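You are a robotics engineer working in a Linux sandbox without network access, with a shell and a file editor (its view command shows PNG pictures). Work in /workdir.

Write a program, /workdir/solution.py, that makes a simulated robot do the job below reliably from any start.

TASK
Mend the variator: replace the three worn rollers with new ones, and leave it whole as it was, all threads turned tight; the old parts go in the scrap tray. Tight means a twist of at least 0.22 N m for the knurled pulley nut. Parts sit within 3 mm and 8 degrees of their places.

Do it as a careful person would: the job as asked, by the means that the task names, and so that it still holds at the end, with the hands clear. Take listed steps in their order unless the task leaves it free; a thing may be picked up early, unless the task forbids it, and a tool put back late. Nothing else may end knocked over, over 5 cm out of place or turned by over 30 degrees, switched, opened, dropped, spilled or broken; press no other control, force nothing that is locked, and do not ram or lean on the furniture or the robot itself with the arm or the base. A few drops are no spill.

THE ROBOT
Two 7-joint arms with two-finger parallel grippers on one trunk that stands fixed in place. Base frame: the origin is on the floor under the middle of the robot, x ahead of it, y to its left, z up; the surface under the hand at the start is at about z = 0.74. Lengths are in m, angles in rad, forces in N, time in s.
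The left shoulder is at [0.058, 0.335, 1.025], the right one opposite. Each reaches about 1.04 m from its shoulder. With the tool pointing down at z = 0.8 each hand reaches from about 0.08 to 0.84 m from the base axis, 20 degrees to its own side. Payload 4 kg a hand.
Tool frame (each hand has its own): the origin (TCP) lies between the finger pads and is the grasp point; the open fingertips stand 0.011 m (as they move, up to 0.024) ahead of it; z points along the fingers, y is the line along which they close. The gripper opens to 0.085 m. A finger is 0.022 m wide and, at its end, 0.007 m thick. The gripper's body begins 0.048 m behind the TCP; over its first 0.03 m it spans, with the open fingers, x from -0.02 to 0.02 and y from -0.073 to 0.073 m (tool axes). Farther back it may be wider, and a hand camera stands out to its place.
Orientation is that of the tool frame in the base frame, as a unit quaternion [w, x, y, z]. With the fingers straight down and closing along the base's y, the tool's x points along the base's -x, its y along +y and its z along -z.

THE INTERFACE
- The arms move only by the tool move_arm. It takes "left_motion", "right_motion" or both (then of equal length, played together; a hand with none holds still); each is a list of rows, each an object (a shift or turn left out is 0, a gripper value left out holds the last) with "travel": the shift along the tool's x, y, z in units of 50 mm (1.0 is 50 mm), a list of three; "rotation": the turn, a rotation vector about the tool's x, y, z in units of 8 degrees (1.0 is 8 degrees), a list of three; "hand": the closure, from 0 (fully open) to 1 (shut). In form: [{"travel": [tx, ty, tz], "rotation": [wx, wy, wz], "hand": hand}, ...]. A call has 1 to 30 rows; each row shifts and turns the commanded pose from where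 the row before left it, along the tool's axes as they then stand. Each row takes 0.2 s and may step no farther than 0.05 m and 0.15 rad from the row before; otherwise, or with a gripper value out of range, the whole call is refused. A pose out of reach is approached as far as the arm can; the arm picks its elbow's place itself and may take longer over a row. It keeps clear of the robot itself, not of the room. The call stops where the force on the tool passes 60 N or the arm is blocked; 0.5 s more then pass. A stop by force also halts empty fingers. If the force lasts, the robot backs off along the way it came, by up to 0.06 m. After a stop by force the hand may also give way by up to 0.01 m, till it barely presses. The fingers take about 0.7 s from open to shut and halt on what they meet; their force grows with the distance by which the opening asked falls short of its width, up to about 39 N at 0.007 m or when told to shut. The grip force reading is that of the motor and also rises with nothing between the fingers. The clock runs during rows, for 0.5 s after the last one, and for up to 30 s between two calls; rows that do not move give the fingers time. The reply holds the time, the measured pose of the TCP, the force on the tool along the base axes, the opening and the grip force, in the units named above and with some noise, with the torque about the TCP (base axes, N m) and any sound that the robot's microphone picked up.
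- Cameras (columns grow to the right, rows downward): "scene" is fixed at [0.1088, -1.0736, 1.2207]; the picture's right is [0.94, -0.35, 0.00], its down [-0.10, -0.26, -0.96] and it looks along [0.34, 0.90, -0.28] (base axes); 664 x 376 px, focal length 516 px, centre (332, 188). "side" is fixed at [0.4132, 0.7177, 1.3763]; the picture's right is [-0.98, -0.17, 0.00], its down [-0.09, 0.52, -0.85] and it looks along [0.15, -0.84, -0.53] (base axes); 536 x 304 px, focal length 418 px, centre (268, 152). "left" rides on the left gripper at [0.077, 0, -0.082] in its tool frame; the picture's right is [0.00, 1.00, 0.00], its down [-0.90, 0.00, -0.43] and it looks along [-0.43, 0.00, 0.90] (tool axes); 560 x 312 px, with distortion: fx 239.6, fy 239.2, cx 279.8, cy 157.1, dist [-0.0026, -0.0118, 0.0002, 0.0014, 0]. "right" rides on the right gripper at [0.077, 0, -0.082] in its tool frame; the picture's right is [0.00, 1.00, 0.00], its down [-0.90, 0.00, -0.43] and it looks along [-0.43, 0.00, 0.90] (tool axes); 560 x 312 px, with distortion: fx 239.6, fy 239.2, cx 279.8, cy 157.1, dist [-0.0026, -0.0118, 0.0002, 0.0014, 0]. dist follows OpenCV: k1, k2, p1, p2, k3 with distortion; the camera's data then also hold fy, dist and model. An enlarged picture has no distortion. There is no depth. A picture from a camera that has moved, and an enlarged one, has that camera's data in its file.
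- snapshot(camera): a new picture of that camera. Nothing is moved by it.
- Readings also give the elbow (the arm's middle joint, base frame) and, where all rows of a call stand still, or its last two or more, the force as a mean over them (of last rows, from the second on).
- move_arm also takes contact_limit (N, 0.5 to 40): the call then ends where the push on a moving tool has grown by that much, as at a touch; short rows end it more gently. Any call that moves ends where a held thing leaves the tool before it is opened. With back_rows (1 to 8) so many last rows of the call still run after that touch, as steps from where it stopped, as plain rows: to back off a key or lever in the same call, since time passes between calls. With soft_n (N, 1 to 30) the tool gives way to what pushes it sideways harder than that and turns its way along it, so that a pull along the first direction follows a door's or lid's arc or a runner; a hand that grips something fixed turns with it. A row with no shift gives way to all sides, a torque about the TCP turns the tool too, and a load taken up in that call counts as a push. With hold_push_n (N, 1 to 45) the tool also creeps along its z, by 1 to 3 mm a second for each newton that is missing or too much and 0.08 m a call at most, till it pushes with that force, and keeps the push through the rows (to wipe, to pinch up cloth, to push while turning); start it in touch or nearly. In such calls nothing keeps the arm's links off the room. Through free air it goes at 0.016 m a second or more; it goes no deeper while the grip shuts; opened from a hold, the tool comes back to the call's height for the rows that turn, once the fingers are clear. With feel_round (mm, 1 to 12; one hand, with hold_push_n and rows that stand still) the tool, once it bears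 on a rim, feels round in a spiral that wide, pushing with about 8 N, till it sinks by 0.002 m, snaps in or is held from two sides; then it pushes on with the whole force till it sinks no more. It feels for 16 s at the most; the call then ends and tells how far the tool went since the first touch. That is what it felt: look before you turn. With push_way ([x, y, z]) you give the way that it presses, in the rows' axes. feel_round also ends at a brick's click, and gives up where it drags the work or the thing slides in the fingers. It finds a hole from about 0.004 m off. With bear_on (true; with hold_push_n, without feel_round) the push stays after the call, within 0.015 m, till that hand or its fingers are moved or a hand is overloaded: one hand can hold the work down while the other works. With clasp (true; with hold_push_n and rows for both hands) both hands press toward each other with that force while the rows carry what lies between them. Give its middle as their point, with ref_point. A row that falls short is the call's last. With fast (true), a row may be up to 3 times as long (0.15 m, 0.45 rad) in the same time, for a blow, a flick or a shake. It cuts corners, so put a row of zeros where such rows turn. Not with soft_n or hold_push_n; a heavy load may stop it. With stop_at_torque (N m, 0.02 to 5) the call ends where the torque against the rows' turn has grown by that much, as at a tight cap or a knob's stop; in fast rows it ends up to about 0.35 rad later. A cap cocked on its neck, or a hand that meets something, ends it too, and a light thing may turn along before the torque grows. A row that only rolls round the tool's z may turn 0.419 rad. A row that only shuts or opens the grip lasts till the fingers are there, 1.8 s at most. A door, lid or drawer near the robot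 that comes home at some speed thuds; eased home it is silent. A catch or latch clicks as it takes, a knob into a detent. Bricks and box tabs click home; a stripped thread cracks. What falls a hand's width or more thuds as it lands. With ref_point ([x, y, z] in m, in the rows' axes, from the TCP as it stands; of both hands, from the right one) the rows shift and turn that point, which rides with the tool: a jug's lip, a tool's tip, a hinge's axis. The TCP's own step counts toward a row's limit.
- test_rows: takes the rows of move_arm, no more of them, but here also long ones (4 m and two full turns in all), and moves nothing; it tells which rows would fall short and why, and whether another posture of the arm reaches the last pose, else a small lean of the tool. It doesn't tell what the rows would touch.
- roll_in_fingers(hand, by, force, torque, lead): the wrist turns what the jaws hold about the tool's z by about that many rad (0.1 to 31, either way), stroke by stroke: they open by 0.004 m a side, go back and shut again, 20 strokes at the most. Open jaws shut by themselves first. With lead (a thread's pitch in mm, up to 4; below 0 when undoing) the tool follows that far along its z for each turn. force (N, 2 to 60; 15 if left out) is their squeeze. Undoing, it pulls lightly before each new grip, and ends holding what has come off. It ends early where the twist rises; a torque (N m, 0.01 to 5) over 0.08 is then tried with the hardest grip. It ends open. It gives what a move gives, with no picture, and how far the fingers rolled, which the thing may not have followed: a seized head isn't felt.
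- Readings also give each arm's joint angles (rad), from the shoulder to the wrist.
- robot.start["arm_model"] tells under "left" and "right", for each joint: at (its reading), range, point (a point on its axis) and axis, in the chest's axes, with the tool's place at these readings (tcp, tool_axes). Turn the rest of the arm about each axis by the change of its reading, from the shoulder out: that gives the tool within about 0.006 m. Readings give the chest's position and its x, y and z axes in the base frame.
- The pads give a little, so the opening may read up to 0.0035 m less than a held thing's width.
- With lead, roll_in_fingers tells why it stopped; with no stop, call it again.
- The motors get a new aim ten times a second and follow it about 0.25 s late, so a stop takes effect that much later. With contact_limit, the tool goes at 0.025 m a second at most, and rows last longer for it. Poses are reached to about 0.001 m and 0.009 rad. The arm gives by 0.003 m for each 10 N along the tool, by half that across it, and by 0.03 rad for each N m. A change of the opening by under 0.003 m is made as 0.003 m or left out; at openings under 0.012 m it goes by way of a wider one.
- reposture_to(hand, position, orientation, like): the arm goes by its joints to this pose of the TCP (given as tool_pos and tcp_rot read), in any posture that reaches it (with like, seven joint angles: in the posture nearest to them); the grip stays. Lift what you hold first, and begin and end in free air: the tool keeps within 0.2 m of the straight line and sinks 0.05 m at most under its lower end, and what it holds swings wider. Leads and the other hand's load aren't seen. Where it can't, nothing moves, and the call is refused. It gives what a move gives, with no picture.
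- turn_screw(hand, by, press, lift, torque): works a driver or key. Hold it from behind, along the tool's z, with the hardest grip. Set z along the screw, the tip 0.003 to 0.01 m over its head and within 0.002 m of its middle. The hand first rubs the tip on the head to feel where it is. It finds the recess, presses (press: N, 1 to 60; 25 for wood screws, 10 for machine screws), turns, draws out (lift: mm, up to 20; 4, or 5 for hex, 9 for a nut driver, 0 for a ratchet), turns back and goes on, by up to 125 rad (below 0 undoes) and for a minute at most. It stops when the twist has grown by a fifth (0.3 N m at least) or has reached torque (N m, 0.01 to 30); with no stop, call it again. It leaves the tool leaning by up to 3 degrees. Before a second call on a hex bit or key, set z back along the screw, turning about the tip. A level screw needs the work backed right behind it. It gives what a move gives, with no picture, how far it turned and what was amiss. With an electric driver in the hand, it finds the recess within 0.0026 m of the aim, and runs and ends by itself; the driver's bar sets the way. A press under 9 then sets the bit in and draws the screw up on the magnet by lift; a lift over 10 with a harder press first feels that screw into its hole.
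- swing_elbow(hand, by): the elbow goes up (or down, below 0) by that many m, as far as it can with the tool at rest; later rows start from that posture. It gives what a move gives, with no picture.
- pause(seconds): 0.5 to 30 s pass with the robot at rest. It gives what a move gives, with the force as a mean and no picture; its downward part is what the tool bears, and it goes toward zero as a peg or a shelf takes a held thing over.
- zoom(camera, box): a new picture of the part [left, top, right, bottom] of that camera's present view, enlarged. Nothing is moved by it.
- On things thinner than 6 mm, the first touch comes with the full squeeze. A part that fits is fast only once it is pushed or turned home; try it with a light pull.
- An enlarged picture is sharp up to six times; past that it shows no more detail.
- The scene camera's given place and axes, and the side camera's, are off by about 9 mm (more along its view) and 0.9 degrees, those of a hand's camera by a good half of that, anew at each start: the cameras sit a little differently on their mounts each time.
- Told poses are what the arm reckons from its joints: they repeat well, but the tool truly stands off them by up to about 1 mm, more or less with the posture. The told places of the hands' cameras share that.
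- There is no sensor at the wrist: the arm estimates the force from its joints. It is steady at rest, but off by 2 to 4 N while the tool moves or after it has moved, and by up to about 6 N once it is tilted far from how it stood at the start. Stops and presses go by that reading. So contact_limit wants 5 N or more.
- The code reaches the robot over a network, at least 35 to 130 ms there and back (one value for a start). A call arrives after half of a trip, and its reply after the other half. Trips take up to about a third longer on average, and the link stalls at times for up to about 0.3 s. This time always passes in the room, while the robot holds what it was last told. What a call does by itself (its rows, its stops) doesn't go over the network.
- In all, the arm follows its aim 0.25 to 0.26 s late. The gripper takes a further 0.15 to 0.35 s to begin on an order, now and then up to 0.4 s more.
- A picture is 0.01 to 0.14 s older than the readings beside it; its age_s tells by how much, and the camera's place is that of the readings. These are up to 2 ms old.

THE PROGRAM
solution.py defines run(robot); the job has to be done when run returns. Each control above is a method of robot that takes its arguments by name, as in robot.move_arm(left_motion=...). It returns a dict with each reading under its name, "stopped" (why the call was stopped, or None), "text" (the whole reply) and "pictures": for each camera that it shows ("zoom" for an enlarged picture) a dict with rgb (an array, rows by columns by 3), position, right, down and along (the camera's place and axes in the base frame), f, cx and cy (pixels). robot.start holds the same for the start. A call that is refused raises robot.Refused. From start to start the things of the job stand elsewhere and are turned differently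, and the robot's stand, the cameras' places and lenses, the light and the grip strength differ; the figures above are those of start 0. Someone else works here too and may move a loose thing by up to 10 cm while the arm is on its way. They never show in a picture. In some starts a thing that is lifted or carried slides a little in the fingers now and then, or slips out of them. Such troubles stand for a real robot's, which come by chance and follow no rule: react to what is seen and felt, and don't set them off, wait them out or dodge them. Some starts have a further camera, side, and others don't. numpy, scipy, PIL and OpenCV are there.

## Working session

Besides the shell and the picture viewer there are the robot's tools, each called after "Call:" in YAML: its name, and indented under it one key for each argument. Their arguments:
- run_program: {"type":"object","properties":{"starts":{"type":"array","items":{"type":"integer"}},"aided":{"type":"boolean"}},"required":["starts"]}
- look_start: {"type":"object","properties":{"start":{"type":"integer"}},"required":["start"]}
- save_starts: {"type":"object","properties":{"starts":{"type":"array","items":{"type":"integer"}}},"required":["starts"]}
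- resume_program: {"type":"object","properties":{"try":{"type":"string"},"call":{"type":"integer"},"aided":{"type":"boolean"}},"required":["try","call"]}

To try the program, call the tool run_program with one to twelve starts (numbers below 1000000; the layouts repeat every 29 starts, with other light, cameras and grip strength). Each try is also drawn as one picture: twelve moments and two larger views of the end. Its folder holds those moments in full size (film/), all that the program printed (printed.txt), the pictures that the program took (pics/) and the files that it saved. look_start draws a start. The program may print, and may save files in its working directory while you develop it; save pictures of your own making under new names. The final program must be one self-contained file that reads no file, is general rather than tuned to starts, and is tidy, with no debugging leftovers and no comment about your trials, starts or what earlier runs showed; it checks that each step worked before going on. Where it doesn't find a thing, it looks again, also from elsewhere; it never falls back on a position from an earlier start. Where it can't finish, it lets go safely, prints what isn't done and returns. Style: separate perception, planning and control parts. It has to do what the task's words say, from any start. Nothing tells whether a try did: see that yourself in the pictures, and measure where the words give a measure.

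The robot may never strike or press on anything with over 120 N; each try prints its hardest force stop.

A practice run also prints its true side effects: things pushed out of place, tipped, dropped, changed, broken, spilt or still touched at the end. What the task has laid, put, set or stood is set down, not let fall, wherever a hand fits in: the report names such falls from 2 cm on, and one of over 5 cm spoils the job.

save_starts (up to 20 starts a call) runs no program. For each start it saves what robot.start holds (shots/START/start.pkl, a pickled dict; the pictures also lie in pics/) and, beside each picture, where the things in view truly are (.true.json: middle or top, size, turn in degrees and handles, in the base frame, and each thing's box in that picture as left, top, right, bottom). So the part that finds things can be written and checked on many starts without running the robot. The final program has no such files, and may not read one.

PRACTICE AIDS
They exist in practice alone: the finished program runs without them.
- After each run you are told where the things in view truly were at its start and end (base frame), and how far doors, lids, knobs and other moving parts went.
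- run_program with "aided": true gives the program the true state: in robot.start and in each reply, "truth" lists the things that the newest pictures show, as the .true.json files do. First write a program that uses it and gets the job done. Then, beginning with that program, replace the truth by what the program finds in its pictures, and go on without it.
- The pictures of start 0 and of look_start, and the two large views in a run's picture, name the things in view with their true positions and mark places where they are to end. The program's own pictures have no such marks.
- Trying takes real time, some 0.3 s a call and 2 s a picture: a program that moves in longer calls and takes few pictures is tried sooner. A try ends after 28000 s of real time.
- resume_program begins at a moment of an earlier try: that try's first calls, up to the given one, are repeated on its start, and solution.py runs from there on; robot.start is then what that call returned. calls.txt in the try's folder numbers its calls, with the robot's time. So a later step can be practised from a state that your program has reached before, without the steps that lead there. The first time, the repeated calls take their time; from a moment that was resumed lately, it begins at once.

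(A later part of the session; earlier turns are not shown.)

```bash
cd /workdir; sed -n 125,410p src/b_percep.py
```

```text
    """Robust least squares for a small step; spread is each unknown's prior range (0 fixes it)."""
    spread = np.array(spread, float)
    step, free = np.zeros(len(spread)) if start is None else start * (spread > 0), np.flatnonzero(spread)
    for _ in range(rounds):
        errors = misfit(step)
        slopes = np.stack([(misfit(step + 1e-5 * np.eye(len(step))[i]) - errors) / 1e-5 for i in free], 1)
        weighted = slopes.T / (softness ** 2 + errors ** 2)
        prior = spread[free] ** -2.0
        step[free] -= np.linalg.solve(weighted @ slopes + np.diag(prior), weighted @ errors + prior * step[free])
    return step


# ---- Outlines: parts known by their edges ---------------------------------------------

class Outline:
    """Sample points on a part's level edges, and the discs on its axis that can hide them.

    A row of edges holds a point, its outward direction and its side: 1 if it shows only on the side
    away from the camera, -1 only on the near side, 0 on both.
    """

    def __init__(self, edges, discs):
        self.edges, self.discs = np.vstack(edges), np.array(discs, float).reshape(-1, 2)

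    def on(self, other, height):
        """This outline standing on another one at the given height."""
        return Outline([other.edges, self.edges + np.eye(7)[2] * height],
                       np.vstack([other.discs, self.discs + [0, height]]))

    def seen(self, view, pose):
        """The points in sight, in the part's frame, with their pixels and the edges' normals there."""
        points, outward, side = self.edges[:, :3], self.edges[:, 3:6], self.edges[:, 6]
        rays = pose.local(view.camera.p) - points
        keep = side * (unit(rays) * outward).sum(1) < 0.03
        for radius, z in self.discs:
            crossing = points + rays * ((z - points[:, 2]) / rays[:, 2])[:, None]
            keep &= (points[:, 2] > z - 1e-4) | (np.hypot(crossing[:, 0], crossing[:, 1]) > radius + 0.0008)
        keep &= view.read(~view.hand, pose(points))
        points, along = points[keep], np.cross(UP, outward[keep])
        pixels = view.project(pose(points))
        tangents = unit(view.project(pose(points + 1e-4 * along)) - pixels)
        return points, pixels, tangents[:, ::-1] * [1, -1]


def circle(radius, z, count, side=0, centre=(0, 0), start=0.0):
    angles = start + np.arange(count) * 2 * np.pi / count
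    return np.array([[*(radius * heading(a) + [*centre, z]), *heading(a), side] for a in angles])


def straight(start, end, z, count, yaw, side=0):
    """An edge from start to end, with the outside on its right, turned by yaw about the axis."""
    frame, start, end = Pose.upright(z * UP, yaw), np.array([*start, 0]), np.array([*end, 0])
    outward = frame.R @ np.cross(unit(end - start), UP)
    return np.array([[*frame(start + (end - start) * (i + 0.5) / count), *outward, side] for i in range(count)])


def plate_outline():
    rim = np.vstack([circle(PLATE_R, PLATE_TOP, 72, 1), circle(PLATE_R, 0, 72, -1)])
    between_slides = abs(wrapped(np.arctan2(rim[:, 1], rim[:, 0]), 2 * np.pi / 3)) > 0.17
    corners = [(SLIDE_TO, SLIDE_HALF), (SLIDE_FROM, SLIDE_HALF), (SLIDE_FROM, -SLIDE_HALF), (SLIDE_TO, -SLIDE_HALF)]
    slides = [straight(a, b, z, 5, yaw, side) for yaw in POST_ANGLES for a, b in zip(corners, corners[1:])
              for z, side in ((SLIDE_TOP, 1), (PLATE_TOP, -1))]
    return Outline([rim[between_slides], circle(HUB_R, HUB_TOP, 24), circle(BORE_R, HUB_TOP, 24), *slides],
                   [(PLATE_R, 0), (PLATE_R, PLATE_TOP), (HUB_R, HUB_TOP)])


def dish_outline():
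    foot = [straight((FOOT_HALF, -0.065), (FOOT_HALF, 0.065), z, 16, k * np.pi / 2, side)
            for k in range(4) for z, side in ((FOOT_TOP, 1), (0, -1))]
    bolts = [circle(BOLT_R, BOLT_TOP, 6, 0, (x * BOLT_AT, y * BOLT_AT), np.pi / 6)
             for x, y in product((-1, 1), repeat=2)]
    return Outline([*foot, *bolts, circle(RIM_R, RIM_TOP, 60)], [(RIM_R, RIM_TOP - 0.002), (RIM_R, RIM_BOTTOM)])


def inside_outline():
    walls = [straight((start, s * y), (0.055, s * y), WALL_TOP, 5, yaw)
             for yaw in SLOT_ANGLES for s in (-1, 1) for start, y in ((0.026, WALL_OUTER), (0.04, WALL_INNER))]
    return Outline([circle(RIM_INNER_R, RIM_TOP, 60), circle(BOSS_R, BOSS_TOP, 20), circle(STUD_R, STUD_TOP, 20),
                    *walls], [(SHAFT_R, NUT_SEAT), (STUD_R, STUD_TOP)])


PLATE_OUTLINE = plate_outline()
NUT_OUTLINE = Outline([circle(NUT_R, NUT_TOP, 48), circle(NUT_HOLE_R, NUT_TOP, 32)],
                      [(NUT_R, 0.0005), (NUT_R, NUT_TOP)])
FLAT_OUTLINES = {"nut": NUT_OUTLINE, "plate": PLATE_OUTLINE}
OPEN_OUTLINE = inside_outline().on(dish_outline(), 0)
COVERED_OUTLINE = PLATE_OUTLINE.on(dish_outline(), BOSS_TOP)
WHOLE_OUTLINE = NUT_OUTLINE.on(COVERED_OUTLINE, NUT_SEAT)


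def match_outline(view, outline, guess, reach, yaws=(0.0,), depths=(0.0,)):
    """Slides the outline over the picture; gives the pose that lies best on its edges, and a score."""
    coarse = max(1.0, reach / view.pixel_size(guess.p) / 24)
    image = cv2.resize(np.sqrt(view.image), None, fx=1 / coarse, fy=1 / coarse, interpolation=cv2.INTER_AREA)
    dx, dy = cv2.Sobel(image, -1, 1, 0) / 8, cv2.Sobel(image, -1, 0, 1) / 8
    bins, span = 12, int(np.ceil(reach / view.pixel_size(guess.p) / coarse))
    across = np.array([np.linalg.norm(dx * np.cos(a) + dy * np.sin(a), axis=2) for a in np.arange(bins) * np.pi / bins])
    strength = np.maximum(across - 1.5 * np.roll(across, bins // 2, 0), 0)
    strength = ndimage.gaussian_filter(strength / (strength + 0.03), (0, 0.7, 0.7))
    windows = np.lib.stride_tricks.sliding_window_view(
        np.pad(strength, ((0, 0), (span, span + 1), (span, span + 1))), (2 * span + 1,) * 2, (1, 2))
    camera, best = view.camera, (0.0, guess)
    for yaw, depth in product(yaws, depths):
        pose = Pose(guess.p + depth * unit(guess.p - camera.p), guess.R @ rotation(yaw * UP))
        _, pixels, normals = outline.seen(view, pose)
        if len(pixels) < 20:
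            continue
        x, y = ((pixels + 0.5) / coarse).astype(int).T
        kind = np.round(np.arctan2(normals[:, 1], normals[:, 0]) / np.pi * bins).astype(int) % bins
        scores = windows[kind, y, x].mean(0)
        row, column = np.unravel_index(np.argmax(scores), scores.shape)
        if scores[row, column] > best[0]:
            shift = camera.R @ [column - span, row - span, 0] * coarse * view.pixel_size(pose.p)
            best = scores[row, column], pose.shifted(shift)
    return best[1], best[0]


def find_edges(view, outline, pose, span):
    """For the outline's points in sight: the points, the nearest strong edge, its normal, and if there is one."""
    points, pixels, normals = outline.seen(view, pose)
    steps = np.arange(-span - 0.5, span + 0.6, 0.5)
    lines = pixels[:, None] + normals[:, None] * steps[:, None]
    lines = np.stack([lines + k * normals[:, None, ::-1] * [1, -1] for k in (-1.2, 0, 1.2)])
    profiles = np.stack([ndimage.map_coordinates(view.image[..., c], [lines[..., 1], lines[..., 0]], order=1,
                                                 mode="nearest").mean(0) for c in range(3)], -1)
    slope = np.linalg.norm(profiles[:, 2:] - profiles[:, :-2], axis=-1)
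    peaks = (slope[:, 1:-1] >= slope[:, :-2]) & (slope[:, 1:-1] > slope[:, 2:])
    merit = peaks * np.sqrt(slope[:, 1:-1]) * np.exp(-(steps[2:-2] / span) ** 2)
    rows, i = np.arange(len(points)), np.argmax(merit, 1)
    before, top, after = slope[rows, i], slope[rows, i + 1], slope[rows, i + 2]
    offset = steps[i + 2] + 0.25 * np.clip((after - before) / np.maximum(2 * top - before - after, 1e-6), -2, 2)
    return points, pixels + normals * offset[:, None], normals, peaks[rows, i] & (top > 0.025)


def edge_misfit(view, edges, pose, camera=None):
    points, found, normals, good = edges
    return ((view.project(pose(points), camera) - found) * normals).sum(1)[good]


def agreement(views, outline, pose):
    """The share of the outline's points in sight that lie on an edge."""
    hits = total = 0
    for view in views:
        edges = find_edges(view, outline, pose, 3)
        hits += (abs(edge_misfit(view, edges, pose)) < max(1.0, 0.0004 / view.pixel_size(pose.p))).sum()
        total += len(edges[0])
    return hits / max(total, 30)


def fit_outline(views, outline, guess, spread, start=None, axes=np.eye(3)):
    """Refines a pose on the pictures' edges. spread says how far it may be from the guess."""
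    pose = start or guess
    for span in (6, 4, 3, 2.5):
        edges = [find_edges(view, outline, pose, span) for view in views]
        base = np.r_[(pose.p - guess.p) @ axes, rotation_vector(pose.R @ guess.R.T) @ axes]
        step = solve(lambda s: np.concatenate([edge_misfit(v, e, guess.nudged(s, axes)) for v, e in zip(views, edges)]),
                     spread, span / 3, start=base)
        pose = guess.nudged(step, axes)
    return pose


def calibrate(views, outline, sightings):
    """Finds the camera's true mount and the variator's pose from pictures of it from several sides.

    sightings are the variator's poses as each picture alone shows it. Gives the pose and its agreement.
    """
    eye = views[0].eye
    edges = [find_edges(view, outline, pose, 3) for view, pose in zip(views, sightings)]
    guess = Pose.upright([*np.mean([pose.p[:2] for pose in sightings], 0), BENCH_Z], sightings[0].yaw)
    spread = [0.05, 0.05, 0.0006, 0, 0, 0.1] + [0.008] * 3 + [0.012] * 3

    def misfit(step):
        pose, error = guess.nudged(step[:6]), Pose().nudged(step[6:])
        return np.concatenate([edge_misfit(v, e, pose, v.told @ error) for v, e in zip(views, edges)])

    step = None
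    for softness in (20, 4, 2, 1.5, 1.5):
        step = solve(misfit, spread, softness, start=step)
        pose, eye.error = guess.nudged(step[:6]), Pose().nudged(step[6:])
        if softness < 4:
            edges = [find_edges(view, outline, pose, 3) for view in views]
    return pose, min(agreement([view], outline, pose) for view in views)


def spot_variator(view):
    """The likeliest place of the variator in a wide view, and its score. Its foot borders on bench, not on paper."""
    best, bench, paper = (None, 0.0), view.colour("bench"), view.colour("paper")
    for blob in blobs(ndimage.binary_dilation(view.colour("foot"), iterations=6), 400):
        middle, (x, y) = view.on_level(blob.mean(0), BENCH_Z + FOOT_TOP), blob.T
        if middle is None or not 0.2 < np.hypot(*middle[:2]) < 1.0 or bench[y, x].sum() < 2 * paper[y, x].sum() + 30:
            continue
        guess = Pose([*middle[:2], BENCH_Z])
        pose, score = match_outline(view, WHOLE_OUTLINE, guess, 0.07, np.radians(np.arange(0, 90, 6)), (-0.01, 0.01))
        if score > best[1]:
            best = Pose.upright(view.on_level(view.project(pose.p), BENCH_Z), pose.yaw), score
    return best


def sight_variator(view, outline, guess):
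    """The variator's pose as one near picture shows it, even if the camera's mount is off."""
    quarters = np.arange(4) * np.pi / 2
    rough, _ = match_outline(view, outline, guess, 0.045, np.add.outer(quarters, np.linspace(-0.08, 0.08, 5)).flat,
                             np.linspace(-0.024, 0.024, 5))
    poses = []
    for depth in np.linspace(-0.024, 0.024, 7):
        pose, _ = match_outline(view, outline, rough, 0.012, np.add.outer(quarters, (-0.03, 0, 0.03)).flat, [depth])
        poses.append(fit_outline([view], outline, pose, [0.01, 0.01, 0.01, 0.015, 0.015, 0.03]))
    return max(poses, key=lambda pose: agreement([view], outline, pose))


def sight_fingers(view):
    """Where the real tool stands from the one that the view was taken for; None if its fingertips do not show."""
    inner, tip = view.opening / 2 + 0.0002, Pose((fingertip(view.opening) - 0.0012) * UP)
    outline = Outline([edge for s in (-1, 1) for edge in (
        straight((0.0087, s * (inner + 0.0015)), (0.0087, s * (inner + 0.006)), 0, 6, 0),
        straight((0.0067, s * inner), (-0.009, s * inner), 0, 12, 0))], [])
    view.hand[:] = False
    guess = view.tool @ tip
    pose, _ = match_outline(view, outline, guess, 0.004, depths=np.linspace(-0.005, 0.005, 11))
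    pose = fit_outline([view], outline, guess, [0.002, 0.002, 0.002, 0, 0, 0], pose, view.tool.R)
    return Pose(guess.local(pose.p)) if agreement([view], outline, pose) > 0.75 else None


def on_axis(view, kind, seat):
    """The pose of the nut or the plate on the shaft, where it can only rise and turn; None if it is not there."""
    outline, turn = FLAT_OUTLINES[kind], 0.02 * (kind == "plate")
    poses = [fit_outline([view], outline, seat.shifted(rise * UP), [0.0002, 0.0002, 0.003, 0, 0, turn])
             for rise in np.arange(0, 0.018, 0.002)]
    pose = max(poses, key=lambda p: agreement([view], outline, p))
    return Pose([*seat.p[:2], pose.p[2]], pose.R) if agreement([view], outline, pose) > 0.45 else None


# ---- Silhouettes: rollers and the tray, known by their colour --------------------------

DIRECTIONS = np.array([heading(a)[:2] for a in np.arange(32) * np.pi / 16])


def silhouette(view, part):
    """The pixels of the part's colour round its place, or None."""
    radius = SIZE[part.kind] / view.pixel_size(part.middle)
    near = [blob for blob in blobs(ndimage.binary_opening(view.colour(part.kind)), 0.07 * radius ** 2)
            if np.linalg.norm(blob - view.project(part.middle), axis=1).min() < 0.8 * radius]
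    return max(near, key=len) if near else None


def fit_silhouette(sightings, corners, guess, spread, axes=np.eye(3), directions=DIRECTIONS):
    """Fits a convex shape to its silhouettes, given as (view, pixels). Gives the pose and the misfit in metres."""
    extents = [(pixels @ directions.T).max(0) + 0.5 for _, pixels in sightings]

    def misfit(step):
        pose = guess.nudged(step[:6], axes)
        return np.concatenate([((view.project(pose(corners)) @ directions.T).max(0) - extent) * view.pixel_size(guess.p)
                               + step[6] for (view, _), extent in zip(sightings, extents)])

    step = solve(misfit, [*spread, 0.0004], 0.003, 4)
    step = solve(misfit, [*spread, 0.0004], 0.0006, 4, start=step)
    return guess.nudged(step[:6], axes), np.sqrt(np.mean(misfit(step) ** 2))


def lying(point, yaw):
    """The pose of a roller whose axis lies level, along yaw."""
    return Pose(point, rotation(yaw * UP) @ rotation([0, np.pi / 2, 0]))


def fit_drum(sightings, kind, point, bench_z):
    """The pose of a roller or the nut near the point, or None: on the bench, else level, else any way up."""
    solid = PART_SOLIDS[kind][0]
    corners, fits = solid.corners() - solid.pose.p, []
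    for rise, lean in ((0, 0), (0.02, 0), (0.02, 0.5)):
        starts = [lying([*point[:2], max(bench_z + solid.half[0], point[2] * (rise > 0))], yaw)
                  for yaw in np.arange(4) * np.pi / 4]
        starts.append(Pose([*point[:2], max(bench_z + solid.half[2], point[2] * (rise > 0))]))
        fits.append(min((fit_silhouette(sightings, corners, pose, [0.05, 0.05, rise, lean, lean, pose.tilt])
                         for pose in starts), key=lambda fit: fit[1]))
    least = min(misfit for _, misfit in fits)
    pose = next(pose for pose, misfit in fits if misfit < least + 0.00025)
    return Pose(pose.p, pose.R @ rotation([np.pi * (pose.R[2, 2] < 0), 0, 0])) @ solid.pose.inverse() \
        if least < 0.0012 else None


def fit_tray(view, bench_z):
    """The tray's pose if the picture shows all of it, else None."""
    for blob in blobs(ndimage.binary_closing(view.colour("tray"), iterations=2), 300):
        middle = view.on_level(blob.mean(0), bench_z + TRAY_TOP / 2)
        if middle is None or not 0.004 < len(blob) * view.pixel_size(middle) ** 2 < 0.02:
            continue
```

```bash
cd /workdir; cat src/c_plan.py src/d_control.py
```

```text
# ======================================================================================
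# Planning: poses within reach and clear of everything, and the ways between them
# ======================================================================================

MOST_STRETCH = 0.726        # from the shoulder to the wrist
TWIST_MARGIN = 0.8          # kept from the ends of the last joint
ROW_TURN = 0.13
HOVER = 0.045               # how far the tool stands back from a grasp to look at it
SIGHT = np.array([-np.sin(0.26), 0, np.cos(0.26)])      # from a hand's camera past its fingers, in tool axes
TILTS = np.radians([0, 8, 16, 24, 32, 42])
ENDS_HOLD = np.array([0.0, 1.0, 0.0])                   # the axis of a roller held by its ends, in tool axes
PLAYS = (0.012, 0.007)                                  # how much wider than a roller the fingers may come in
INWARD = 0.003                                          # how far the fingers keep off a channel's middle
TIP_ABOVE = {"nut": 0.003, "plate": 0.005}              # the fingertips over the underside of a gripped part
WIDTH = {"nut": 2 * NUT_R, "plate": 2 * HUB_R}


@dataclass
class Grasp:
    """Where the tool closes, how wide it comes in, and the width that it closes on."""
    tool: Pose
    opening: float
    width: float

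    @property
    def hover(self):
        return self.tool.shifted(-HOVER * self.tool.R[:, 2])


def flat_grasp(part, yaw):
    """Takes the nut, or the plate by its hub, from above."""
    width = WIDTH[part.kind]
    grip = Pose((TIP_ABOVE[part.kind] + fingertip(width)) * UP, attitude(yaw - part.pose.yaw))
    return Grasp(part.pose @ grip, width + 0.013, width)


def round_axis(axis, hold, spins):
    """Tool attitudes that put hold (in tool axes) along axis. A spin of zero gives the most upright one."""
    def frame(first, second):
        second = unit(second - first * (first @ second))
        return np.stack([first, second, np.cross(first, second)], 1)

    upright = frame(axis, np.array([1e-6, 0, -1])) @ frame(hold, UP).T
    return [rotation(axis * spin) @ upright for spin in spins]


def roller_grasp(centre, matrix, width, play, offset=0.0, past=0.001):
    """Takes a roller that lies offset along the tool's x, with the fingertips that far past its middle."""
    return Grasp(Pose(centre - matrix @ [offset, 0, fingertip(width) - past], matrix), width + play, width)


def stations(tool):
    """A pose as six numbers that can be blended: place, tilt and yaw."""
    tilt, yaw = tilt_and_yaw(tool.R)
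    return np.array([*tool.p, *tilt[:2], yaw])


def blend(start, end, step):
    """The poses of the rows from one station to another."""
    change = end - start
    count = max(np.linalg.norm(change[:3]) / step, (np.linalg.norm(change[3:5]) + abs(change[5])) / ROW_TURN)
    return [Pose(s[:3], rotation([*s[3:5], 0]) @ attitude(s[5]))
            for s in np.linspace(start, end, int(count) + 2)[1:]]


def line(start, goal, step):
    """The poses of the rows straight to a goal, turning the short way."""
    start, end = stations(start), stations(goal)
    end[5] = start[5] + wrapped(end[5] - start[5])
    return blend(start, end, step)


class Reach:
    """What one arm can reach with its elbow up."""

    def __init__(self, model, chest):
        self.shoulder, elbow, wrist, tcp = chest([*(model["point"][i] for i in (1, 3, 5)), model["tcp"]])
        self.upper, self.fore, self.hand = np.linalg.norm([elbow - self.shoulder, wrist - elbow, tcp - wrist], axis=1)

    def azimuth(self, point):
        return bearing(point - self.shoulder)

    def to_wrist(self, tool):
        return tool([0, 0, -self.hand]) - self.shoulder

    def limbs(self, tool):
        """The directions of the upper arm and the forearm."""
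        wrist = self.to_wrist(tool)
        length, way = np.linalg.norm(wrist), unit(wrist)
        along = (self.upper ** 2 - self.fore ** 2 + length ** 2) / (2 * length)
        elbow = along * way + np.sqrt(max(self.upper ** 2 - along ** 2, 1e-6)) * unit(UP - way * way[2])
        return unit(elbow), unit(wrist - elbow)

    def twist(self, tool):
        """The roll of the last joint, from 0 to 2 pi between its ends."""
        return bearing(-self.limbs(tool)[1] @ tool.R) % (2 * np.pi)

    def allows(self, tool):
        if not 0.3 < np.linalg.norm(self.to_wrist(tool)) < MOST_STRETCH:
            return False
        upper, fore = self.limbs(tool)
        bend = np.cross(fore, tool.R[:, 2])
        return (fore @ tool.R[:, 2] > -0.35 and bend @ unit(np.cross(upper, fore)) > 0.2
                and abs(self.twist(tool) - np.pi) < np.pi - TWIST_MARGIN)

    def tilted(self, tool, angle):
        """The tool turned about its TCP to point away from the shoulder."""
        return Pose(tool.p, rotation(angle * heading(self.azimuth(tool.p) - np.pi / 2)) @ tool.R)

    def raised(self, tool, height):
        """The tool lifted to the height, and tilted as far as it takes to stay in reach."""
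        tool = Pose([*tool.p[:2], max(height, tool.p[2])], tool.R)
        for _ in range(30):
            if np.linalg.norm(self.to_wrist(tool)) < MOST_STRETCH + 0.002:
                break
            tool = self.tilted(tool, 0.02)
        return tool

    def facing(self, point, twist=np.pi):
        """The yaw that gives a hanging tool this twist at the point."""
        return self.azimuth(point) + twist


class Planner:
    """Chooses poses and routes for one arm in the scene."""

    def __init__(self, scene, reach, eye):
        self.scene, self.reach, self.eye = scene, reach, eye

    def gap(self, points, but=None):
        """How near the points come to anything that stands on the bench."""
        scene = self.scene
        over_cradles = np.hypot(scene.to_cradles(points), np.maximum(points[:, 2] - scene.bench_z - CRADLE_TOP, 0))
        gaps = [0.05, over_cradles.min()]
        for solid in scene.solids(but):
            near = points[(abs(points - solid.pose.p) < np.linalg.norm(solid.half) + 0.05).all(1)]
            gaps.append(solid.gap(near).min(initial=1.0))
        return min(gaps)

    def room(self, poses, opening, held=None, but=None, over_bench=0.0):
        """How near the hand and its load come to anything. The bench counts as that much higher, more for the body."""
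        shape = hand_points(round(opening, 3))
        shape = np.vstack([shape, held.points]) if held else shape
        points = np.vstack([pose(shape) for pose in poses])
        lowest = (points[:, 2] - np.tile(0.008 * (shape[:, 2] < -0.02), len(poses))).min()
        return min(self.gap(points, but), lowest - self.scene.bench_z - over_bench)

    def route(self, tool, twist, goal, opening, held, step):
        """The rows' poses up, across and down to the goal, as low as is safe."""
        swing = self.reach.twist(goal) - twist + wrapped(self.reach.azimuth(goal.p) - self.reach.azimuth(tool.p))
        at_ends = min(0.006, self.room([tool, goal], opening, held) - 0.001)
        for height in self.scene.bench_z + np.arange(0.05, 0.33, 0.015):
            corners = [stations(p) for p in (tool, self.reach.raised(tool, height), self.reach.raised(goal, height), goal)]
            for before, corner, turn in zip(corners, corners[1:], (0, swing, 0)):
                corner[5] = before[5] + turn + wrapped(corner[5] - before[5] - turn)
            legs = list(zip(corners, corners[1:]))
            if (self.room(blend(*legs[1], 0.015), opening, held, over_bench=0.022) > 0.011
                    and self.room(blend(*legs[0], 0.015) + blend(*legs[2], 0.015), opening, held) > at_ends):
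                rows = [blend(*leg, step) for leg in legs if abs(leg[1] - leg[0]).max() > 1e-4]
                return [pose for leg in rows for pose in leg + leg[-1:]]
        raise Trouble("there is no clear way for the hand")

    # ---- Where to look from

    def viewpoints(self, point, distance, twists, opening, held=None, tilts=TILTS, depth=0.035):
        """For each twist in turn, the least tilted pose from which the camera sees to that depth round the point."""
        for twist in twists:
            for tilt in tilts:
                matrix = self.reach.tilted(Pose(point, attitude(self.reach.facing(point, twist))), tilt).R
                tool = Pose(point - matrix @ (self.eye.mount.p + distance * SIGHT), matrix)
                ray = point + np.outer(np.linspace(depth, distance, 20), -matrix @ SIGHT)
                if (self.reach.allows(tool) and self.room([tool], opening, held, over_bench=0.025) > 0.02
                        and self.gap(ray) > 0.012):
                    yield tool
                    break

    def viewpoint(self, point, distance, twist, opening, held=None, depth=0.035):
        """The pose that sees the point with the twist nearest to the given one, or None."""
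        twists = sorted(np.linspace(1, 2 * np.pi - 1, 11), key=lambda t: abs(t - twist))
        return next(self.viewpoints(point, distance, twists, opening, held, depth=depth), None)

    # ---- Where to grip

    def slot_grasp(self, slot):
        """Holds a roller in its channel, a little inward, where the fingers clear the posts."""
        outward = unit((slot.p - self.scene.variator.p) * [1, 1, 0])
        for lean in np.radians([0, 2, 4, 6, 8]):
            grasps = [roller_grasp(slot.p, matrix, 2 * ROLLER_HALF, 0.005, INWARD * np.sign(matrix[:, 0] @ outward))
                      for sign in (1, -1) for matrix in round_axis(sign * slot.R[:, 2], ENDS_HOLD, (lean, -lean))]
            grasps = [grasp for grasp in grasps if self.reach.allows(grasp.tool) and self.reach.allows(grasp.hover)]
            if grasps:
                return min(grasps, key=lambda grasp: abs(self.reach.twist(grasp.tool) - np.pi))
        raise Trouble("a channel is out of reach")

    def best_grasp(self, part, grasps, least_room):
        """The grasp that is upright and has room, if there is one."""
        best, lowest = None, np.inf
        for grasp in sorted(grasps, key=lambda grasp: grasp.tool.tilt):
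            cost = grasp.tool.tilt
            if (cost < lowest and grasp.tool.R[2, 2] < -0.65
                    and self.reach.allows(grasp.tool) and self.reach.allows(grasp.hover)):
                room = self.room(line(grasp.hover, grasp.tool, 0.016), grasp.opening, but=part)
                cost += 60 * max(0.0, 0.008 - room) + 0.05 * abs(self.reach.twist(grasp.tool) - np.pi)
                if room > least_room and cost < lowest:
                    best, lowest = grasp, cost
        return best

    def ends_grasp(self, roller, offset=0.0):
        """Takes a lying roller by its ends, as it must be held to go into a channel."""
        grasps = [roller_grasp(roller.pose.p, matrix, 2 * ROLLER_HALF, play, offset)
                  for sign, play in product((1, -1), PLAYS)
                  for matrix in round_axis(sign * roller.pose.R[:, 2], ENDS_HOLD, np.radians(np.arange(-35, 36, 5)))]
        return self.best_grasp(roller, grasps, 0.003)

    def side_grasp(self, roller):
        """Takes a roller across. One that stands is taken at a slant, so that it can be laid down."""
        standing = roller.pose.tilt < 0.5
        slants = np.radians([-45, 45] if standing else np.arange(-40, 41, 8))
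        spins = np.radians(np.arange(0, 360, 15) if standing else np.arange(-16, 17, 8))
        grasps = [roller_grasp(roller.pose.p + 0.002 * standing * UP, matrix, 2 * ROLLER_R, play,
                               past=0.004 - 0.005 * abs(np.sin(slant)))
                  for sign, slant, play in product((1, -1), slants, PLAYS)
                  for matrix in round_axis(sign * roller.pose.R[:, 2], rotation([0, -slant, 0])[:, 0], spins)]
        return self.best_grasp(roller, grasps, 0.0015)

    def rim_grasp(self, nut):
        """Takes a nut that stands on its rim across, at a slant, so that it can be laid flat."""
        grasps = [roller_grasp(nut.middle, matrix, 2 * NUT_R, play, past=0.003)
                  for sign, slant, play in product((1, -1), np.radians([-40, 40]), PLAYS)
                  for matrix in round_axis(sign * nut.pose.R[:, 2], rotation([0, -slant, 0])[:, 0],
                                           np.radians(np.arange(-16, 17, 8)))]
        return self.best_grasp(nut, grasps, 0.0015)

    def top_grasp(self, part):
        """Takes the nut, or the plate by its hub, along its axis."""
        return self.best_grasp(part, [flat_grasp(part, yaw) for yaw in np.arange(24) * np.pi / 12], 0.001)

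    def any_grasp(self, roller):
        grasps = filter(None, [self.ends_grasp(roller), self.side_grasp(roller)])
        return min(grasps, key=lambda grasp: grasp.tool.tilt, default=None)

    # ---- Where to put down

    def resting(self, held, point, tool, opening):
        """Tool poses that rest the held part on the point, the most upright and least turned first."""
        if held.kind in WIDTH:
            flat = rotation((tool @ held.pose).yaw * UP) @ held.pose.R.T
            tilt = tilt_and_yaw(flat)[0]
            matrices = [rotation(turn * UP) @ rotation(-tilt * share) @ flat for turn in np.arange(12) * np.pi / 6
                        for share in ((0, 0.3, 0.6) if held.pose.tilt > 0.3 else (0,))]
        else:
            matrices = [matrix for yaw in np.arange(16) * np.pi / 8
                        for matrix in round_axis(heading(yaw), held.pose.R[:, 2], np.radians(np.arange(-28, 29, 7)))]
        shape = np.vstack([held.points, *(pad.corners(0.001) for pad in finger_solids(opening)[1::6])])
        poses = [Pose([*(point - matrix @ held.middle)[:2], point[2] - (shape @ matrix[2]).min()], matrix)
                 for matrix in matrices]
        poses = [pose for pose in poses if self.reach.allows(pose) and self.reach.allows(pose.shifted(0.03 * UP))]
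        return sorted(poses, key=lambda pose: pose.tilt + 0.04 * abs(self.reach.twist(pose) - self.reach.twist(tool))
                      + 0.06 * abs(self.reach.twist(pose) - np.pi) + 1.5 * (pose @ held.pose).tilt * (held.kind in WIDTH))

    def free_spot(self, held, tool, opening, taker):
        """The tool pose that sets the held part down on bare bench, where the taker's arm can pick it up."""
        scene = self.scene
        radius = PLATE_R if held.kind == "plate" else NUT_R
        points = scene.cells[::4, ::4].reshape(-1, 3) * [1, 1, 0] + scene.bench_z * UP
        free = scene.distance_map(~scene.bare)(points) - radius
        points, free = points[free > 0.012], free[free > 0.012]
        for solid in scene.solids():
            free = np.minimum(free, solid.gap(points + 0.01 * UP) - radius - 0.015)
        for point in scene.shunned:
            free = np.minimum(free, apart(points, point) - radius - 0.02)
        stretch = apart(points, taker.shoulder)
        cost = (apart(points, scene.variator.p) + 0.3 * apart(points, tool.p) + 6 * np.maximum(0.045 - free, 0)
                + 3 * np.maximum(abs(stretch - 0.56) - 0.08, 0))
        for index in np.argsort(cost)[:400]:
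            if free[index] > 0 and abs(stretch[index] - 0.55) < 0.14:
                for pose in self.resting(held, points[index], tool, opening)[:12]:
                    if self.room([pose], opening, over_bench=-0.002) > 0.002:
                        return pose
        raise Trouble(f"there is no free spot for the {held.kind}")

    def tray_spot(self, held, tool, opening):
        """The tool pose that lays the held roller in the tray, clear of its walls and of the others."""
        tray, best, lowest = self.scene.tray, None, np.inf
        for x, y in product(np.linspace(-0.042, 0.042, 7), np.linspace(-0.02, 0.02, 3)):
            point = tray([x, y, TRAY_FLOOR])
            for pose in self.resting(held, point, tool, opening)[:8]:
                if pose.tilt < lowest:
                    room = self.room(line(pose.shifted(0.03 * UP), pose, 0.016), opening, held)
                    cost = (pose.tilt + 150 * max(0.0, 0.004 - room) + 0.5 * apart(point, tool.p)
                            + sum(apart(point, place) < 0.02 for place in self.scene.shunned))
                    if room > 0.001 and cost < lowest:
                        best, lowest = pose, cost
        if best is None:
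            raise Trouble("the tray is out of reach")
        return best
# ======================================================================================
# Control: moving, gripping and looking with one hand
# ======================================================================================

BRISK, LADEN, CAREFUL, CREEP = 0.04, 0.025, 0.008, 0.0015       # lengths of a row
TOUCH = 7.0
USUAL_POSTURE = [0.0, 0.35, -0.4, 1.45, 0.15, 1.45]              # all joints but the last


def row(shift=(0, 0, 0), turn=(0, 0, 0)):
    """A row for move_arm, from metres and radians in tool axes."""
    return {"travel": np.divide(shift, 0.05).tolist(), "rotation": np.divide(turn, np.radians(8)).tolist()}


class Hand:
    """One arm with its gripper and its camera. held is the part in the fingers, placed in the tool frame."""

    def __init__(self, robot, side, scene):
        self.robot, self.side, self.readings = robot, side, robot.start
        model = robot.start["arm_model"][side]
        self.roll_sense = np.sign(np.dot(model["axis"][6], model["tool_axes"][2]))
        self.eye = Eye(robot.start["pictures"][side], self.told)
        self.reach = Reach(model, Pose(robot.start["chest position"], np.array(robot.start["chest axes"]).T))
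        self.plan = Planner(scene, self.reach, self.eye)
        self.held = None
        self.held_width = 0.0
        self.lost_at = None

    @property
    def told(self):
        w, x, y, z = self.readings[self.side + "_tcp_rot"]
        return Pose(self.readings[self.side + "_tool_pos"], Rotation.from_quat([x, y, z, w]).as_matrix())

    @property
    def tool(self):
        return self.told @ self.eye.fingers

    @property
    def opening(self):
        return self.readings[self.side + "_grip_width"]

    @property
    def joints(self):
        return self.readings[self.side + "_joint angles"]

    @property
    def twist(self):
        return np.pi - self.roll_sense * self.joints[6]

    def send(self, rows, **options):
        """One call to the arm. Gives the reason if it was stopped."""
        self.readings = self.robot.move_arm(**{self.side + "_motion": rows}, **options)
        stopped = self.readings["stopped"]
        if self.held and stopped:
            self.readings = self.robot.pause(seconds=0.5)
        if self.held and self.opening < self.held_width - 0.006:
            kind, self.held, self.lost_at = self.held.kind, None, self.tool.p
            raise Trouble(f"the {kind} slipped out of the fingers")
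        return stopped

    def play(self, poses, **options):
        """Runs through the poses. Tells whether a touch that was asked for ended the move."""
        for first in range(0, len(poses), 30):
            chunk = poses[first:first + 30]
            for _ in range(2):
                told = [self.told] + [pose @ self.eye.fingers.inverse() for pose in chunk]
                steps = [before.inverse() @ pose for before, pose in zip(told, told[1:])]
                stopped = self.send([row(step.p, rotation_vector(step.R)) for step in steps], **options)
                miss = self.tool.inverse() @ chunk[-1]
                if "contact_limit" in options and (stopped or np.linalg.norm(miss.p) > 0.005):
                    return True
                there = np.linalg.norm(miss.p) < 0.005 and np.linalg.norm(rotation_vector(miss.R)) < 0.02
                if stopped or there or np.linalg.norm(miss.p) > 0.02:
                    break
                chunk = line(self.tool, chunk[-1], CAREFUL)
            if stopped or not there:
                raise Trouble(f"the {self.side} arm did not get there ({stopped or 'out of reach'})")
        return False

    def travel(self, goal):
        """Goes to the goal over everything that is in the way."""
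        self.play(self.plan.route(self.tool, self.twist, goal, self.opening, self.held, LADEN if self.held else BRISK))

    def straighten(self):
        """Brings the arm into its usual posture, with the elbow up, if it has left it."""
        if abs(self.joints[0]) > 1.6 or abs(self.twist - self.reach.twist(self.tool)) > 0.5:
            self.slide(self.reach.raised(self.tool, BENCH_Z + 0.28), BRISK)
            self.readings = self.robot.reposture_to(
                hand=self.side, position=self.told.p.tolist(), orientation=self.readings[self.side + "_tcp_rot"],
                like=[*USUAL_POSTURE, self.joints[6]])

    def slide(self, goal, step=CAREFUL):
        self.play(line(self.tool, goal, step) + [goal])

    def back_off(self, distance=HOVER):
        self.slide(self.tool.shifted(-distance * self.tool.R[:, 2]))

    def arrive(self, goal, within=0.0005):
        """Comes down on the goal exactly. The joints stick, so a correction takes a new run-up."""
        behind = goal.shifted(-0.006 * goal.R[:, 2])
        for _ in range(2):
            self.play(line(self.tool, behind, CAREFUL) + [behind] + line(behind, goal, 0.003))
            if np.linalg.norm(goal.local(self.tool.p)[:2]) < within:
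                break

    def touch(self, goal, step=CREEP):
        """Creeps toward the goal till it is there or bears on something. A first stop is tried once more."""
        way = unit(goal.p - self.tool.p)
        for _ in range(4):
            before = self.tool
            rest = before.shifted(way * ((goal.p - before.p) @ way))
            if not self.play(line(before, rest, step), contact_limit=TOUCH):
                return False
            if np.linalg.norm(self.tool.p - before.p) < 0.001:
                break
        return True

    def feel_in(self):
        """Presses the held part on the edge that it has landed on, and circles till it sinks."""
        self.send([row()] * 3, hold_push_n=8, feel_round=4)

    def press_and_turn(self, angle):
        self.send([row(turn=np.sign(angle) * 0.01 * UP)] * round(abs(angle) / 0.01), hold_push_n=6, soft_n=5)

    def open(self, opening):
        self.held = None
        if abs(opening - self.opening) > 0.001:
            self.send([{"hand": max(0.0, 1 - opening / FULL_OPENING)}, {}])

    def close_in(self, grasp, part):
        """Goes down round the part and grips it."""
        self.arrive(grasp.tool @ Pose(-0.025 * UP))
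        self.touch(grasp.tool, 0.003)
        if np.linalg.norm(self.tool.p - grasp.tool.p) > 0.003:
            raise Trouble(f"the fingers met something over the {part.kind}")
        self.grip(part, grasp.width)

    def grip(self, part, width):
        """Shuts the fingers on the part, which must have that width."""
        self.send([{"hand": 1.0}, {}, {}])
        if abs(self.opening - width) > 0.004:
            self.open(width + 0.006)
            raise Trouble(f"the fingers missed the {part.kind}")
        self.held, self.held_width = Part(part.kind, self.tool.inverse() @ part.pose), self.opening

    def spin(self, angle, torque):
        """Turns the nut on its thread with the fingers. Gives the reason if it ended early."""
        self.readings = self.robot.roll_in_fingers(hand=self.side, by=angle, force=25, torque=torque,
                                                   lead=float(np.sign(angle) * THREAD_PITCH * 1000))
        return self.readings["stopped"] or ""

    def look(self, point=None, radius=None, at_load=False):
        """A view of everything, or an enlarged one of the ball round a point."""
        box = [0, 0, *self.eye.size.tolist()] if point is None else self.eye.box_round(self.tool, point, radius)
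        self.readings = {**self.readings, **self.robot.zoom(camera=self.side, box=box)}
        view = View(self.readings["pictures"]["zoom"], self.eye, self.told.p, self.opening)
        if self.held and not at_load:
            view.hand |= view.cover(placed(self.held.solids, view.tool), 0.004)
        return view
```

```bash
cd /workdir; sed -n 1,290p src/e_job.py
```

```text
# ======================================================================================
# The job
# ======================================================================================

TIGHTENING_TORQUE = 0.4
LOOK_DISTANCE, SURVEY_DISTANCE = 0.19, 0.34
COUNTS = {"plate": 1, "nut": 1, "new roller": 3, "worn roller": 3}
MOST_FAILURES, MOST_STEPS = 8, 150

PLATE_TURNS = (0.03, -0.06, 0.09, -0.12, 0.15, -0.18)             # to and fro, till the slides find the posts
ROLLER_NUDGES = (0, 0.0008, -0.0008, 0.0016, -0.0016)             # across a channel, till the roller finds it


class Job:
    """The steps of the repair. One hand, the nearer, does the work; the other fetches what is out of its reach."""

    def __init__(self, robot):
        self.robot = robot
        self.scene = Scene()
        self.hands = [Hand(robot, side, self.scene) for side in ("left", "right")]
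        self.hand, self.helper = self.hands
        self.surveyed = self.channels_checked = self.tray_checked = self.tight = False
        self.misfit = None              # the held part, if it has to be set down and gripped anew
        self.nut_seat_z = None
        self.last_trouble_at = None

    # ---- What to do next

    @property
    def renewed(self):
        return self.scene.channels is not None and self.scene.channels.count("new roller") == 3

    def missing(self):
        """The kinds of which a part is not accounted for."""
        scene = self.scene
        known = ([part.kind for part in scene.parts + [hand.held for hand in self.hands] if part]
                 + scene.fitted + (scene.channels or ["worn roller"] * 3))
        return [kind for kind, count in COUNTS.items() if known.count(kind) < count]

    def next_step(self):
        """The step that the state of things calls for, with its arguments; None when the job is done."""
        scene, hand = self.scene, self.hand
        strays = [part for part in scene.loose("worn roller") if not scene.in_tray(part.pose.p)]
        if not hand.eye.calibrated:
            return self.find_variator,
        if self.helper.held:
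            return self.put_aside, self.helper
        if hand.held:
            return self.step_with(hand.held)
        if not self.surveyed:
            return self.survey,
        if not scene.fitted and not self.channels_checked:
            return self.look_in_channels,
        if self.missing():
            return self.find_missing,
        if strays:
            return self.take_stray, strays[0]
        if not self.renewed:
            if scene.fitted:
                return (self.take_off_nut if "nut" in scene.fitted else self.take_off_plate),
            if "worn roller" in scene.channels:
                return self.take_out_roller, scene.channels.index("worn roller")
            return self.take_new_roller, scene.channels.index(None)
        for kind in ("plate", "nut"):
            if kind not in scene.fitted:
                return self.take_flat, scene.loose(kind)[0]
        if not self.tight:
            return self.tighten_nut,
        return None if self.tray_checked else (self.look_in_tray,)

    def step_with(self, held):
        scene = self.scene
        if held.kind == "worn roller":
            return self.put_in_tray,
        if held is not self.misfit:
            if held.kind == "new roller" and not scene.fitted and None in scene.channels:
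                return self.seat_roller, scene.channels.index(None)
            if held.kind == "plate" and self.renewed:
                return self.seat_plate,
            if held.kind == "nut" and self.renewed and scene.fitted:
                return self.start_nut,
        return self.put_aside, self.hand

    def run(self):
        """Works till the job is done or the same step keeps failing. Gives what went wrong, if it is not done."""
        failures = Counter()
        for _ in range(MOST_STEPS):
            step = self.next_step()
            if step is None:
                return None
            try:
                step[0](*step[1:])
            except (Trouble, self.robot.Refused) as trouble:
                failures[step[0]] += 1
                if failures[step[0]] >= MOST_FAILURES:
                    return str(trouble)
                self.recover()
        return "the work does not come to an end"

    def recover(self):
        """After a step went wrong: gets the hands clear, and doubts what may have changed."""
        for hand in self.hands:
            with suppress(Trouble, self.robot.Refused):
                if hand.lost_at is not None:
                    self.last_trouble_at, hand.lost_at, self.channels_checked = hand.lost_at, None, False
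                if hand.plan.room([hand.tool], hand.opening, hand.held) < 0.015:
                    hand.back_off()
                if not hand.held:
                    hand.open(max(hand.opening, 0.03))
                    hand.straighten()
                if hand is self.helper and not hand.held:
                    self.rest(hand)

    def withdraw(self):
        """Sets down whatever is still held and takes both hands away."""
        for hand in self.hands:
            with suppress(Trouble, self.robot.Refused):
                if hand.held:
                    self.put_aside(hand)
            with suppress(Trouble, self.robot.Refused):
                self.rest(hand)

    def undone(self):
        """What is left of the job, in words."""
        scene = self.scene
        scrapped = sum(scene.in_tray(part.pose.p) for part in scene.loose("worn roller"))
        return [words for words, done in (("the new rollers are not all in", self.renewed),
                                          ("the worn rollers are not all in the tray", scrapped >= 3),
                                          ("the ramp plate is off", "plate" in scene.fitted),
                                          ("the nut is not tight", self.tight)) if not done]

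    # ---- Finding things

    def find_variator(self):
        scene = self.scene
        for hand in self.hands:
            hand.straighten()
        for shift in ([0, 0, 0], [0.1, 0, 0], [0, 0.12, 0], [-0.15, 0, 0.03]):
            sightings = []
            for hand, sign in zip(self.hands, (1, -1)):
                if any(shift):
                    hand.slide(hand.reach.raised(hand.tool.shifted(np.multiply(shift, [1, sign, 1])), 0), BRISK)
                view = hand.look()
                sightings.append((*spot_variator(view), view))
            scene.variator, score, view = max(sightings, key=lambda sighting: sighting[1])
            if score > 0.3:
                scene.note_leaflet(view)
                self.hand, self.helper = sorted(self.hands, key=lambda h: apart(h.reach.shoulder, scene.variator.p))
                self.rest(self.helper)
                scene.variator = self.calibrate(self.hand)
                return
        raise Trouble("the variator is not in sight")

    def rest(self, hand):
        """Takes a hand up and out of the way, to its own side."""
        side = np.sign(hand.reach.shoulder[1])
        point = hand.reach.shoulder + [0.4, side * 0.14, 0]
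        if np.linalg.norm(hand.tool.p - point) > 0.02:
            hand.travel(Pose(point, attitude(hand.reach.facing(point, np.clip(hand.twist, 1.2, 2 * np.pi - 1.2)))))

    def calibrate(self, hand):
        """Looks at the variator from several sides to learn how the camera sits. Gives the variator's pose."""
        scene, views, sightings = self.scene, [], []
        guess, twists = scene.variator, np.linspace(1.1, 2 * np.pi - 1.1, 3)[::1 if hand.twist < np.pi else -1]
        hand.open(FULL_OPENING)
        for distance, stands, tilts in ((0.3, twists[:2], (0.35, 0.5, 0.7)), (LOOK_DISTANCE, twists[::-1], TILTS)):
            for pose in hand.plan.viewpoints(guess(BOSS_TOP * UP), distance, stands, hand.opening, None, tilts, 0.06):
                hand.travel(pose)
                views.append(hand.look(guess(0.05 * UP), 0.105))
                sightings.append(sight_variator(views[-1], scene.outline(), guess))
                guess = Pose.upright([*sightings[-1].p[:2], BENCH_Z], sightings[-1].yaw)
        if len(views) < 3:
            raise Trouble("the variator cannot be seen from enough sides")
        pose, share = calibrate(views, scene.outline(), sightings)
        if share < 0.4:
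            raise Trouble("the variator does not look as it should")
        hand.open(0.045)
        fingers = sight_fingers(hand.look(hand.tool([0, 0, 0.01]), 0.026))
        if fingers is None:
            raise Trouble("the camera does not show the fingertips")
        hand.eye.fingers, hand.eye.calibrated = fingers, True
        return pose

    def inspect(self, hand, point, distance=LOOK_DISTANCE):
        """Brings the camera over the point and notes what it shows."""
        pose = hand.plan.viewpoint(point, distance, hand.twist, hand.opening, hand.held)
        if pose is None:
            raise Trouble("a place cannot be looked at")
        hand.travel(pose)
        self.scene.note(hand.look(), self.missing())

    def search(self, near, found, thorough=0.0):
        """Looks over the bench outward from a point, at least as far as thorough, till found() says so."""
        scene, hand = self.scene, self.hand
        scene.seen[:] = False
        x, y = np.meshgrid(np.arange(0.3, 0.86, 0.08), np.arange(-0.48, 0.5, 0.08))
        points = np.stack([x.ravel(), y.ravel(), np.full(x.size, scene.bench_z)], 1)
        for point in sorted(points, key=lambda p: apart(p, near)):
            if found() and apart(point, near) > thorough:
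                break
            if (scene.unseen(point) and abs(point[1] - hand.reach.shoulder[1]) < 0.72
                    and hand.plan.viewpoint(point, SURVEY_DISTANCE, np.pi, hand.opening)):
                with suppress(Trouble):
                    self.inspect(hand, point, SURVEY_DISTANCE)
        return found()

    def survey(self):
        scene = self.scene
        scene.bench_z, scene.leaflet = scene.variator.p[2], None
        if not self.search(scene.variator.p, lambda: scene.tray and not self.missing(), 0.24):
            raise Trouble("the tray and three new rollers are not all in sight")
        self.surveyed = True

    def find_missing(self):
        near = self.scene.variator.p if self.last_trouble_at is None else self.last_trouble_at
        if not self.search(near, lambda: not self.missing()):
            self.channels_checked = False
            raise Trouble(f"a {self.missing()[0]} cannot be found")

    def two_views(self, hand, point, radius, depth=0.035):
        """Enlarged views of a point from two sides."""
        views = []
        for _ in range(2):
            twist = hand.twist + len(views) * np.copysign(1.7, np.pi - hand.twist)
            pose = hand.plan.viewpoint(point, LOOK_DISTANCE, twist, hand.opening, hand.held, depth)
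            if pose is None:
                raise Trouble("a place cannot be looked at")
            hand.travel(pose)
            views.append(hand.look(point, radius))
        return views

    def measure(self, hand, part):
        """Finds exactly how a loose part lies."""
        self.last_trouble_at = part.pose.p
        self.inspect(hand, part.pose.p)
        if part in self.scene.parts:
            pose = locate(part, self.two_views(hand, part.pose.p, SIZE[part.kind] + 0.02), self.scene.bench_z)
            if pose is not None:
                part.pose = pose
                return
            self.scene.parts.remove(part)
        raise Trouble(f"the {part.kind} is not where it was")

    def sight_in(self, point, radius):
        """The variator's pose as the camera shows it from here: the arm's errors differ from place to place."""
        scene = self.scene
        view = self.hand.look(point, radius)
        pose = fit_outline([view], scene.outline(), scene.variator, [0.001, 0.001, 0, 0, 0, 0.002])
        if agreement([view], scene.outline(), pose) < 0.4:
            raise Trouble("the variator does not look as it should")
        return pose

    # ---- Taking and putting

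    def take(self, hand, part, grasp):
        """Picks a loose part up, after a last look from over it."""
        hand.open(grasp.opening)
        hand.travel(grasp.hover)
        pose = locate_again(part, hand.look(part.pose.p, SIZE[part.kind] + 0.012))
        if pose is None:
            raise Trouble(f"the {part.kind} has been moved")
        shift = Pose.upright(pose.p, turn_between(part, pose)) @ Pose(-part.pose.p)
        part.pose, tool = shift @ part.pose, shift @ grasp.tool
        hand.close_in(Grasp(tool, grasp.opening, grasp.width), part)
        self.scene.parts.remove(part)
        hand.slide(hand.tool.shifted(0.03 * UP))

    def check_hold(self, hand):
        """Looks at how the part sits in the fingers."""
        held = hand.held
        pose = locate_held(held, hand.look(hand.tool(held.pose.p), SIZE[held.kind] + 0.008, at_load=True))
        if pose is None:
            self.misfit = held
        else:
            held.pose = pose

    def put_down(self, hand, pose, ground):
        """Sets the held part down at a tool pose, if that place still looks and feels free."""
        held, rest = hand.held, pose @ hand.held.pose
        hand.travel(pose.shifted(HOVER * UP))
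        floor = np.array([*rest.p[:2], self.scene.bench_z + TRAY_FLOOR * (ground == "tray")])
        if looks_free(hand.look(), ground, floor, SIZE[held.kind] + 0.004):
            self.check_hold(hand)
            pose = Pose(rest.p - pose.R @ held.pose.p, pose.R)
            hand.slide(pose.shifted(0.03 * UP))
            hand.touch(pose.shifted(-0.003 * UP), 0.0025)
        if hand.tool.p[2] > pose.p[2] + 0.012:
            self.scene.shunned.append(floor)
            self.inspect(hand, floor, SURVEY_DISTANCE)
            raise Trouble(f"the place for the {held.kind} is not free")
```

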